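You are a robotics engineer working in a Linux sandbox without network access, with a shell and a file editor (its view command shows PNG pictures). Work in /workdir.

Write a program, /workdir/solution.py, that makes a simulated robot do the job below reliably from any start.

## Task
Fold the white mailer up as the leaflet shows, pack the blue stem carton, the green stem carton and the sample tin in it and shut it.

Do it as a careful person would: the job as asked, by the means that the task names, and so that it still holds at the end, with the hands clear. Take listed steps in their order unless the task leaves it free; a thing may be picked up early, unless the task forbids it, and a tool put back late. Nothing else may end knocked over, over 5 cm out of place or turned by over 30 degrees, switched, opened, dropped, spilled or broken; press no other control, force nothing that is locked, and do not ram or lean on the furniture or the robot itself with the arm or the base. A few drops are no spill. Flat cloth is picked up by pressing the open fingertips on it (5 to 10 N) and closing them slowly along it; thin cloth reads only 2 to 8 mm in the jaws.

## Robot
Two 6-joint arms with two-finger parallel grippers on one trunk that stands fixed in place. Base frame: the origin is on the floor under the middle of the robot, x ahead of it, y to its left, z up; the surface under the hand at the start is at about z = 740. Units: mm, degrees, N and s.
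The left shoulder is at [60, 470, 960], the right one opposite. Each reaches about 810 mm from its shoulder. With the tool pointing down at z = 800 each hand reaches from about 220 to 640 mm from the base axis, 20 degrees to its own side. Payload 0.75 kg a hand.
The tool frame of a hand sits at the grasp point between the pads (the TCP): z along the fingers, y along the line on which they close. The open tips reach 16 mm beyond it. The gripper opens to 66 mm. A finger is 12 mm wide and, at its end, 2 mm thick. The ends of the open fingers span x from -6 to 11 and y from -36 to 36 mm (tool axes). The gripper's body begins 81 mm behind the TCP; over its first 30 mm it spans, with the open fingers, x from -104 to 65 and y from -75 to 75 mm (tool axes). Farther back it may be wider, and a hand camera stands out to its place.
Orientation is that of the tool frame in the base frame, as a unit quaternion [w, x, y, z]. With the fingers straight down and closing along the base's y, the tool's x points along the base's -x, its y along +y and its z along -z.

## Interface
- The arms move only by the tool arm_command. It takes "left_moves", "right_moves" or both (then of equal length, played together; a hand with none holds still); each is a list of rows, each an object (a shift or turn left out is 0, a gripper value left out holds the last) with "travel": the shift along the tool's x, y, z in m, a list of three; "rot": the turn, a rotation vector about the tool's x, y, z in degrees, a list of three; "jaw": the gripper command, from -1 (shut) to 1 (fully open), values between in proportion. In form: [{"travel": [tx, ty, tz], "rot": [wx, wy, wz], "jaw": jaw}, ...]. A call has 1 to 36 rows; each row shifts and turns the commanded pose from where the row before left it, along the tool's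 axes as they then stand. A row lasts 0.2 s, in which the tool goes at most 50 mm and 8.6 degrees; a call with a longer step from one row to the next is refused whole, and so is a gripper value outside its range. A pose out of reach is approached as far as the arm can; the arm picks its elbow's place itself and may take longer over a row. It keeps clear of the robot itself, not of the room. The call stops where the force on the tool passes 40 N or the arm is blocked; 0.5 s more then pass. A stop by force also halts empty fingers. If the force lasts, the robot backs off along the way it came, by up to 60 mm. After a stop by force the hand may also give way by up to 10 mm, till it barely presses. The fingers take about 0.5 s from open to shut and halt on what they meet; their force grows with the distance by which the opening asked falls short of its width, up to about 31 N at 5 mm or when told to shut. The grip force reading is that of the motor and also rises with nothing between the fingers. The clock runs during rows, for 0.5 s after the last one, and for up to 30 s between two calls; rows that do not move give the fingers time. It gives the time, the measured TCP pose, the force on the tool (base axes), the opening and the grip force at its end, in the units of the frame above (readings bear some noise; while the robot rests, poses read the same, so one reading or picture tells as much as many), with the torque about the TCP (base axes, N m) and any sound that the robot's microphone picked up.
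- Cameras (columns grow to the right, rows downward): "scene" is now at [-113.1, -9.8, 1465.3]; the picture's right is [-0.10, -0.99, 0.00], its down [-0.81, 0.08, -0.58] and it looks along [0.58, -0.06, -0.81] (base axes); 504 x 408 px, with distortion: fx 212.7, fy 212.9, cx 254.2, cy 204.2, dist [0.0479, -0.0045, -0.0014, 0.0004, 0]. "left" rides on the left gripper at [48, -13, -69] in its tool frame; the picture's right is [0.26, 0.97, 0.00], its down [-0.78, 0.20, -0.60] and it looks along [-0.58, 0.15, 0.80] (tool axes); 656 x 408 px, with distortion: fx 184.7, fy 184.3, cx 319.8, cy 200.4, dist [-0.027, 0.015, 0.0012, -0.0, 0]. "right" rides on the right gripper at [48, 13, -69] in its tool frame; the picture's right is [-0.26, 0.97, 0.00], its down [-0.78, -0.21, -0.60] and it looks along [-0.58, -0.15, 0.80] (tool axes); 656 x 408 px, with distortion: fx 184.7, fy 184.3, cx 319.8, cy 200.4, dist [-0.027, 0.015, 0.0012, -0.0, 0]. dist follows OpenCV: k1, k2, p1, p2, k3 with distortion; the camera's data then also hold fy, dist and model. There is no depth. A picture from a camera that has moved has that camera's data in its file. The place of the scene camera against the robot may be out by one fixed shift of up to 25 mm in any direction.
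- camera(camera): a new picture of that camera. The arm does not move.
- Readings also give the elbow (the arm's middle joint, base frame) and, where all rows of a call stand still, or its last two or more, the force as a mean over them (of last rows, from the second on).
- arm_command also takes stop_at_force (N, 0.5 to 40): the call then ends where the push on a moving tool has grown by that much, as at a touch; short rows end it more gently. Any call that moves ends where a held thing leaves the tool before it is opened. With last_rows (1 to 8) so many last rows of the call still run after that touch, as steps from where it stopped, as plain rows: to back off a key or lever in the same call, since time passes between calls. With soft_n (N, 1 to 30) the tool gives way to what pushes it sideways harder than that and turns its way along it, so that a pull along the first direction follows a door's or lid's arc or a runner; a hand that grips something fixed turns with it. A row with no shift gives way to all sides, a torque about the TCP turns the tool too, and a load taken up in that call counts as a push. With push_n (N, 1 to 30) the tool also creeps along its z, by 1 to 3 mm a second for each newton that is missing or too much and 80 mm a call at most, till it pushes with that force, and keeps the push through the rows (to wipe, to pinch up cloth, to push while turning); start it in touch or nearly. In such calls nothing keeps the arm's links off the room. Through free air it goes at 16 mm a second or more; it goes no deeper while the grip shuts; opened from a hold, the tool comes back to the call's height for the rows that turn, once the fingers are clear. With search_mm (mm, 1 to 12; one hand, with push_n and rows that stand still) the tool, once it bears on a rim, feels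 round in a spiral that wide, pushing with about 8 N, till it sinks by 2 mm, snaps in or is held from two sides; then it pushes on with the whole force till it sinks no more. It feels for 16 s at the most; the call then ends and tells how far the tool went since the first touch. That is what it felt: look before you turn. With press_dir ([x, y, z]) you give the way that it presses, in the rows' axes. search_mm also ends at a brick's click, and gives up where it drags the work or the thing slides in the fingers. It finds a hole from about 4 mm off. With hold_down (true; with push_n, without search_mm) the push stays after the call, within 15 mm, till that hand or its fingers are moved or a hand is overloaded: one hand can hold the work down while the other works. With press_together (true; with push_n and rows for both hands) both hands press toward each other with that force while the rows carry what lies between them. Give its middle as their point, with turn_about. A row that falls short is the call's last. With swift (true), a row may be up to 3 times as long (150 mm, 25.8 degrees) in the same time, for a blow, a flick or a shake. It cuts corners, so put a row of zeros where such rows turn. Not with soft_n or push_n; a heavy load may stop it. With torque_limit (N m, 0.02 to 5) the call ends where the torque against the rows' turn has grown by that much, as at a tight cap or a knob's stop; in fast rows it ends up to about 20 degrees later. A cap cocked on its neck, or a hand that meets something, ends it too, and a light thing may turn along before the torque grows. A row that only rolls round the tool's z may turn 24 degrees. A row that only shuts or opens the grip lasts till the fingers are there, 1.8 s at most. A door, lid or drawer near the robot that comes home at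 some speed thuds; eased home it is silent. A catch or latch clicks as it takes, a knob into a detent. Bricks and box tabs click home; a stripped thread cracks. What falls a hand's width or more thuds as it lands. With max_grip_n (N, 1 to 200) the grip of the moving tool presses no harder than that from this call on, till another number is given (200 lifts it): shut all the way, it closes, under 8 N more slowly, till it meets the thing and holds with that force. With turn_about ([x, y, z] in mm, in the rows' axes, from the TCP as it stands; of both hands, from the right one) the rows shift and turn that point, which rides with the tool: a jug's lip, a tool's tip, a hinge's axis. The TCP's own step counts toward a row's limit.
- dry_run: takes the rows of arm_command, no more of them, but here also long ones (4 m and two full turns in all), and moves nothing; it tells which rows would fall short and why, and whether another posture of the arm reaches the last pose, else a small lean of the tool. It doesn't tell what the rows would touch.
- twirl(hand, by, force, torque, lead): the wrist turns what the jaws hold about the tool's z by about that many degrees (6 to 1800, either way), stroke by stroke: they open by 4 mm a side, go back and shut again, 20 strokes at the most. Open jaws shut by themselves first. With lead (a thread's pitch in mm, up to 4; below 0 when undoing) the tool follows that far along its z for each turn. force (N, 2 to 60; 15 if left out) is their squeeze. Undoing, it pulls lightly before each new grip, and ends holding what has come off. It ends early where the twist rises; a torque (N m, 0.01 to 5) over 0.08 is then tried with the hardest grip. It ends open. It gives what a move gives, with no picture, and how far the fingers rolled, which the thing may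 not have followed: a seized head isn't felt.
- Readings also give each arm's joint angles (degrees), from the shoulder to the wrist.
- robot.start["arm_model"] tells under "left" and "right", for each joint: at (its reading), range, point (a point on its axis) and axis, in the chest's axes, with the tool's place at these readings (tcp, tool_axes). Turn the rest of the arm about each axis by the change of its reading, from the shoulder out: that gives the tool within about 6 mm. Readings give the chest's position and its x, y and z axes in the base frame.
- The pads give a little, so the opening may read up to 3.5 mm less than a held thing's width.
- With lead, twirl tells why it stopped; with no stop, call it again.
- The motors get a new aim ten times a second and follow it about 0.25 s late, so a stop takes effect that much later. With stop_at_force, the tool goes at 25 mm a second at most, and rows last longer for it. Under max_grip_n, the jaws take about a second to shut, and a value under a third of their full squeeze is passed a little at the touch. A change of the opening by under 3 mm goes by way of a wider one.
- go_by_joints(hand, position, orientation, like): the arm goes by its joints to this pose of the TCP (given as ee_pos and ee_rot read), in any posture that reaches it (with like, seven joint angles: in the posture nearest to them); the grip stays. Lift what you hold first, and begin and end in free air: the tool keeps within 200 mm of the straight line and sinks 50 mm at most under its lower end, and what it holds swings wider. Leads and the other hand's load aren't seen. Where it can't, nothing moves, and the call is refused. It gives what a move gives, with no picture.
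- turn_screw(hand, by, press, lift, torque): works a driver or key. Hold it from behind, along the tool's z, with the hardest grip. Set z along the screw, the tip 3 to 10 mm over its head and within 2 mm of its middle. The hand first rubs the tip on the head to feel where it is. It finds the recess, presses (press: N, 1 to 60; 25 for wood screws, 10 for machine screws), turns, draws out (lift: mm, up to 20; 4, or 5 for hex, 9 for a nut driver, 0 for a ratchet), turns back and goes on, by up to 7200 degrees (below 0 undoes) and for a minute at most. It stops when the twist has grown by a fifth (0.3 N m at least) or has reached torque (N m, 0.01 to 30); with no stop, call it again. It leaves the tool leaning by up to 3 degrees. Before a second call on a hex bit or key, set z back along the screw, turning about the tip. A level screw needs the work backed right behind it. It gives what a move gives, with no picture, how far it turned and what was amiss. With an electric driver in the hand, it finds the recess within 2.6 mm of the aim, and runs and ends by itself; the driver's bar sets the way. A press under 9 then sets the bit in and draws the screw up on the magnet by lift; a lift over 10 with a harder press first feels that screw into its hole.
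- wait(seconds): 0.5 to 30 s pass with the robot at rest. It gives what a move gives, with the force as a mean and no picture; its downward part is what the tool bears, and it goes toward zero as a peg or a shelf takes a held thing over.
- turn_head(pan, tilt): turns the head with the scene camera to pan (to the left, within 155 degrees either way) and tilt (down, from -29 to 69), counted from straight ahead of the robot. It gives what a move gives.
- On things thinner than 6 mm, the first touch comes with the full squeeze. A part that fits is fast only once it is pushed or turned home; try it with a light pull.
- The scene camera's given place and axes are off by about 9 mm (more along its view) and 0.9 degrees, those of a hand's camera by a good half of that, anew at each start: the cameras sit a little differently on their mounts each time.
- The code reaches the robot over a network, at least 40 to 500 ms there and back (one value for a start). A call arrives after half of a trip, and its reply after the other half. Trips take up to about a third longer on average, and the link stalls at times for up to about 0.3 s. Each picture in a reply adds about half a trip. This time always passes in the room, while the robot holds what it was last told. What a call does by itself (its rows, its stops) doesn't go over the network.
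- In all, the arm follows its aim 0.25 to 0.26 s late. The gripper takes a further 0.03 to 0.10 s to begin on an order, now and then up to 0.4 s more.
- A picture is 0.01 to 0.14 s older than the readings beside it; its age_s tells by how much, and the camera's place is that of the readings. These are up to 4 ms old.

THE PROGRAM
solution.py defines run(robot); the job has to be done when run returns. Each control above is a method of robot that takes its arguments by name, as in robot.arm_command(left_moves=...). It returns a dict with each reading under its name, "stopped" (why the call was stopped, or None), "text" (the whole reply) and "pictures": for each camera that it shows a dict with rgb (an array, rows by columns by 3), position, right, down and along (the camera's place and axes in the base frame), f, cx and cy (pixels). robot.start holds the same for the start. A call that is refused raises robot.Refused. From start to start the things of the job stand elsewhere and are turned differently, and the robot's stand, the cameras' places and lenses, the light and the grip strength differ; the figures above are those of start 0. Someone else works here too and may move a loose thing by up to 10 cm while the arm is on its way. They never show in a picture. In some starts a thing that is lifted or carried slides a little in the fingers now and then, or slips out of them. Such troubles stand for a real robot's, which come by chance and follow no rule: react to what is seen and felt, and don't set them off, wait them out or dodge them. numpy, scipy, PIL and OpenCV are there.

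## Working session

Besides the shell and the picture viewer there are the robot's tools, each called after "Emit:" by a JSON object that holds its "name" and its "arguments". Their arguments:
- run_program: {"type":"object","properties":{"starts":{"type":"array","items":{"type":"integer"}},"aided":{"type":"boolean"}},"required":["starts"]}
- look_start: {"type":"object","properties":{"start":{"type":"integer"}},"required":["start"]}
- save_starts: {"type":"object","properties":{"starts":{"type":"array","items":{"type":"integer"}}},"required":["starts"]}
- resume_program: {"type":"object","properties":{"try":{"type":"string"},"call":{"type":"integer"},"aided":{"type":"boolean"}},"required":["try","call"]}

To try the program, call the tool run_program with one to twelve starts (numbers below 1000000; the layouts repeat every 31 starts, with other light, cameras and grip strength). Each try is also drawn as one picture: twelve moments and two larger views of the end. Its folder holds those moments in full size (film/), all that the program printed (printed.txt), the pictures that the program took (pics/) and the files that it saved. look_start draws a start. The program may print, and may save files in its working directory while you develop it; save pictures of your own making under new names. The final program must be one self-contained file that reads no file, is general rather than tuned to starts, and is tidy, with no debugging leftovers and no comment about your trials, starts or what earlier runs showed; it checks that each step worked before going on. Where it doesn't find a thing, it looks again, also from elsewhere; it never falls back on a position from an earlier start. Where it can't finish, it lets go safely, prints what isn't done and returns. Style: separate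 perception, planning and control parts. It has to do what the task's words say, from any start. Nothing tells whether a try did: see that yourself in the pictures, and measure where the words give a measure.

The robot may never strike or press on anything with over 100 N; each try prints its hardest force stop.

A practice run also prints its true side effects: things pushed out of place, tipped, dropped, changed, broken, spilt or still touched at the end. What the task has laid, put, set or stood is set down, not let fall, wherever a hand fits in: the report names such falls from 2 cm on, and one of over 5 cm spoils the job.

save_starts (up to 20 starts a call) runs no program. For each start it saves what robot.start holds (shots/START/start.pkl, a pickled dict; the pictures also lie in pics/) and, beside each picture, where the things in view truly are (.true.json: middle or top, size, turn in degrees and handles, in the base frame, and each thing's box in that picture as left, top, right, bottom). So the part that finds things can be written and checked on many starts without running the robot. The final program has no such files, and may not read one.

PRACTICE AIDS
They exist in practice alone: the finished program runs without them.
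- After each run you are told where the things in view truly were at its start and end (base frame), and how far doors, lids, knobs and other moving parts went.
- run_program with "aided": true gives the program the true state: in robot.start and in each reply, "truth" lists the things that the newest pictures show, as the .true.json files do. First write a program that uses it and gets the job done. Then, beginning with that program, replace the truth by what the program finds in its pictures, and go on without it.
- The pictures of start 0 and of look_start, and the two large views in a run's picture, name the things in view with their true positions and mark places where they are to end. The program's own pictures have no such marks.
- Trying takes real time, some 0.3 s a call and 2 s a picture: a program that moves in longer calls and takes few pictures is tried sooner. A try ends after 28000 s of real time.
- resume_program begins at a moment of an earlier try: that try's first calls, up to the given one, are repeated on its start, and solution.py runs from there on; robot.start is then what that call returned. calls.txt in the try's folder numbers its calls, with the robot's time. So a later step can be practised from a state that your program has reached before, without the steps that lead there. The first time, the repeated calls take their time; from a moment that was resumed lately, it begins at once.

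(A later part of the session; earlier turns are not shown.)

View /workdir/pics/packed093.png

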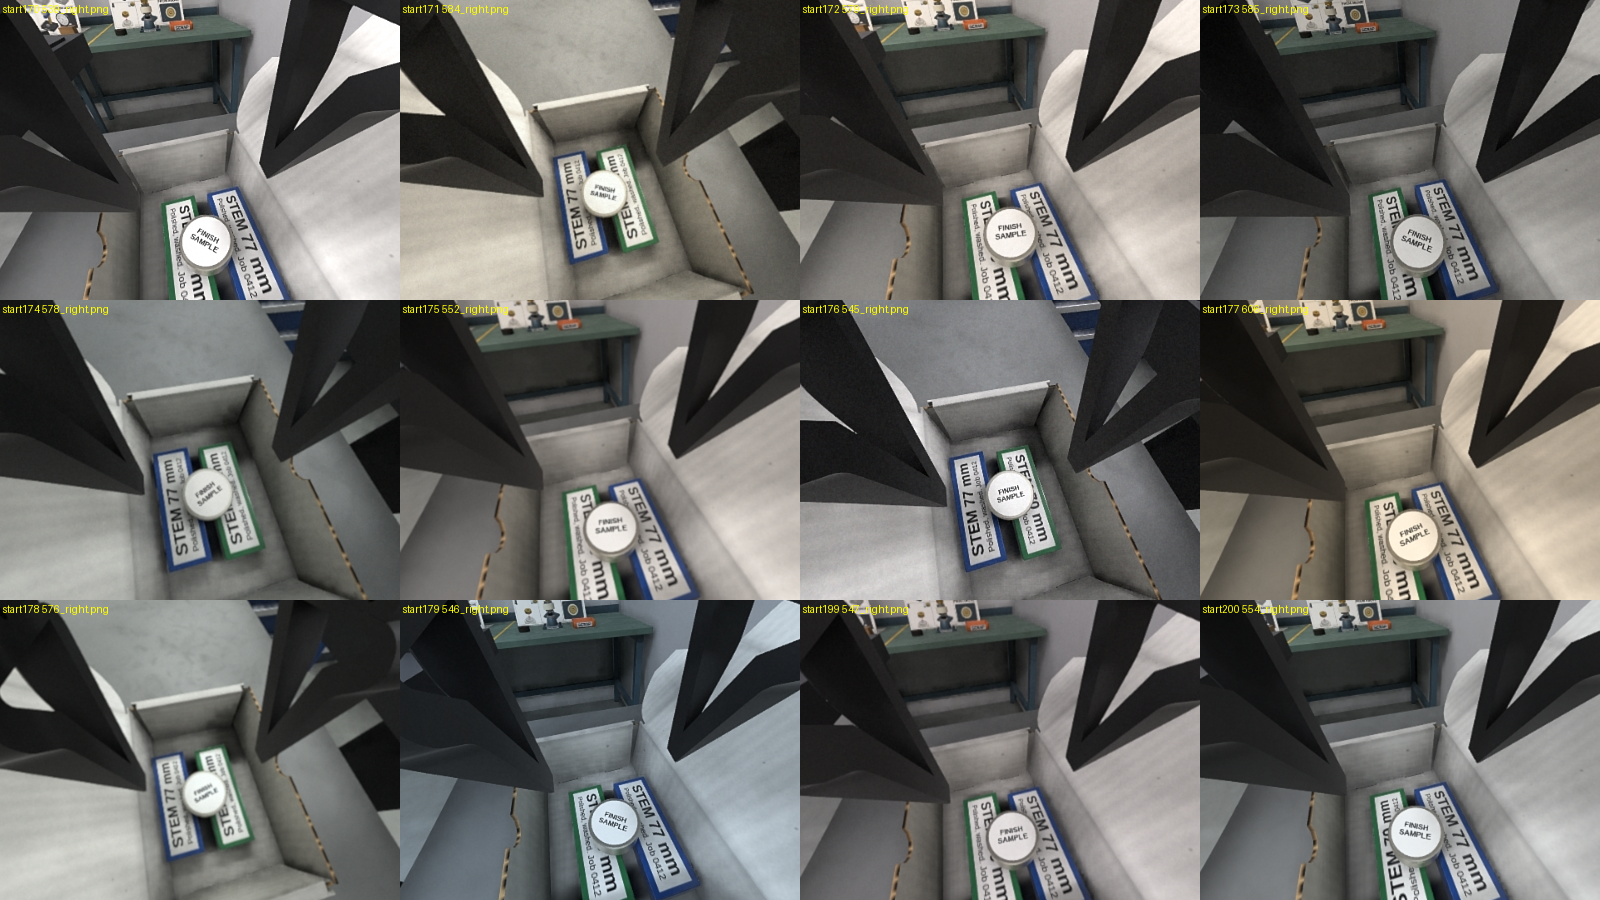

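View /workdir/pics/shut093.png

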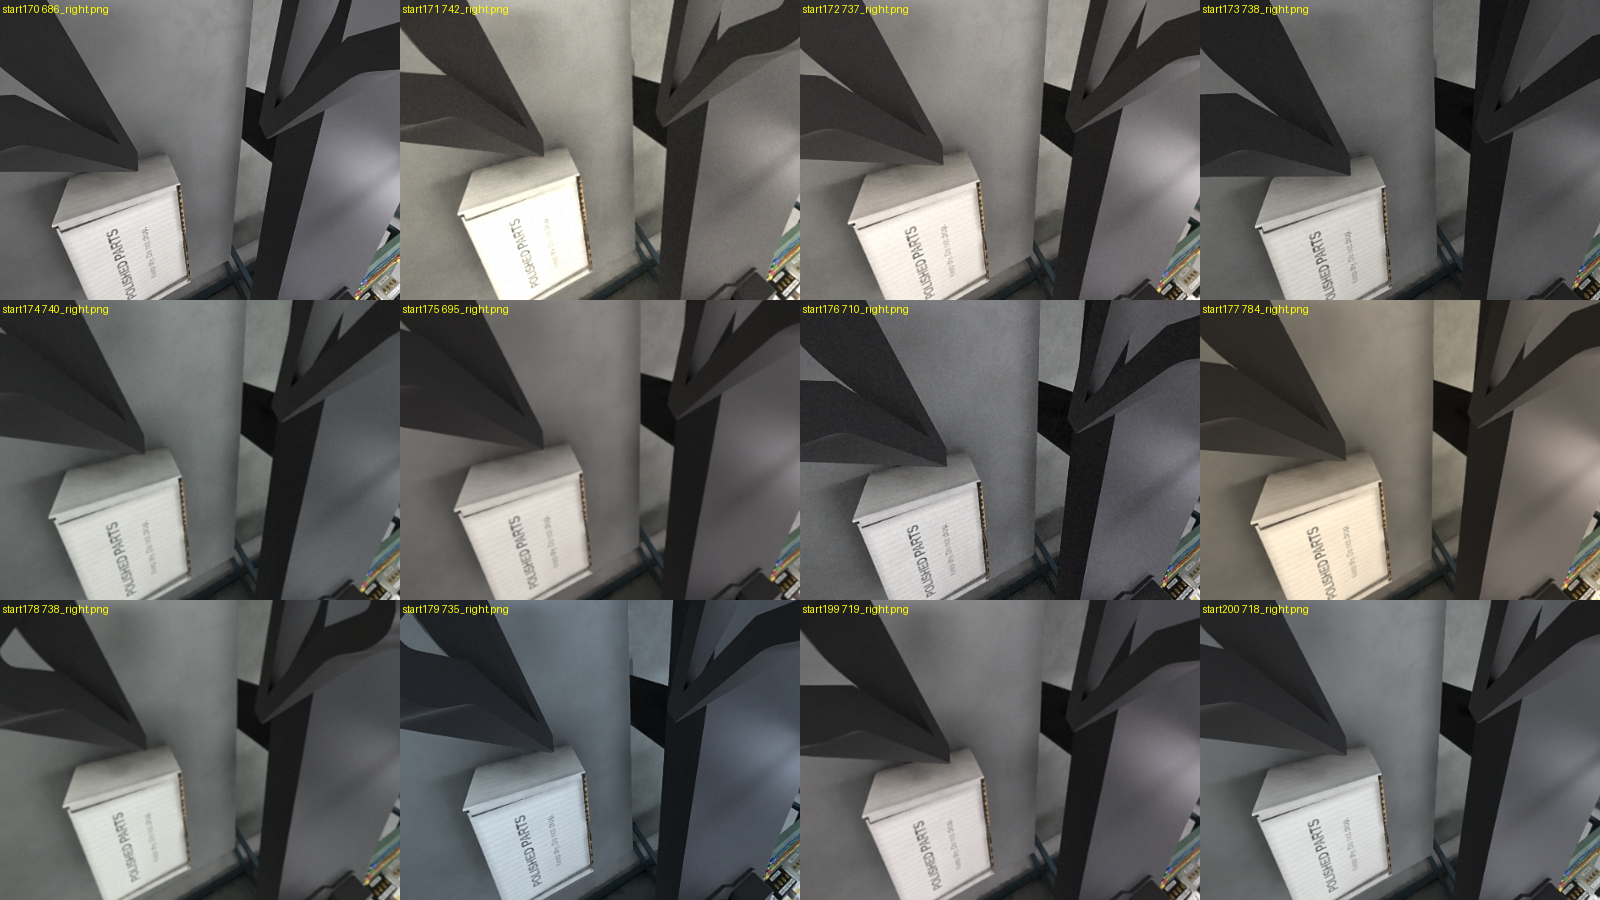

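```bash
cd /workdir && cmp solution.py ck/solution_093.py && echo same && python -m py_compile solution.py && echo compiles && wc -l solution.py && grep -nE "open\(|imwrite|\.save\(|pickle|truth|json" solution.py; ls -d runs/093_*; echo ---; grep -ic "held thing\|slip" runs/093_*/calls.txt; echo ---; for d in runs/093_*/; do echo "$d: $(cat $d/printed.txt | head -5)"; done; echo ---; ls $(ls -d runs/093_*/ | head -1); head -20 $(ls -d runs/093_*/ | head -1)calls.txt
```

```text
same
compiles
2579 solution.py
runs/093_start170
runs/093_start171
runs/093_start172
runs/093_start173
runs/093_start174
runs/093_start175
runs/093_start176
runs/093_start177
runs/093_start178
runs/093_start179
runs/093_start199
runs/093_start200
---
runs/093_start170/calls.txt:0
runs/093_start171/calls.txt:0
runs/093_start172/calls.txt:0
runs/093_start173/calls.txt:0
runs/093_start174/calls.txt:0
runs/093_start175/calls.txt:0
runs/093_start176/calls.txt:0
runs/093_start177/calls.txt:0
runs/093_start178/calls.txt:0
runs/093_start179/calls.txt:0
runs/093_start199/calls.txt:0
runs/093_start200/calls.txt:0
---
runs/093_start170/: The mailer is folded, packed and shut.
runs/093_start171/: The mailer is folded, packed and shut.
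runs/093_start172/: The mailer is folded, packed and shut.
runs/093_start173/: The mailer is folded, packed and shut.
runs/093_start174/: The mailer is folded, packed and shut.
runs/093_start175/: The mailer is folded, packed and shut.
runs/093_start176/: The mailer is folded, packed and shut.
runs/093_start177/: The mailer is folded, packed and shut.
runs/093_start178/: The mailer is folded, packed and shut.
runs/093_start179/: The mailer is folded, packed and shut.
runs/093_start199/: The mailer is folded, packed and shut.
runs/093_start200/: The mailer is folded, packed and shut.
---
calls.txt
film
film.png
pics
printed.txt
solution.py
1 2.7 s go_by_joints
2 3.7 s go_by_joints
3 4.9 s turn_head
4 5.0 s camera
5 6.8 s go_by_joints
6 14.6 s arm_command
7 16.3 s arm_command
8 16.4 s camera
9 17.7 s go_by_joints
10 22.2 s arm_command
11 22.3 s camera
12 23.7 s go_by_joints
13 29.8 s arm_command
14 29.9 s camera
15 31.3 s go_by_joints
16 39.2 s arm_command
17 40.8 s arm_command
18 41.0 s camera
19 42.1 s go_by_joints
20 47.0 s arm_command
```

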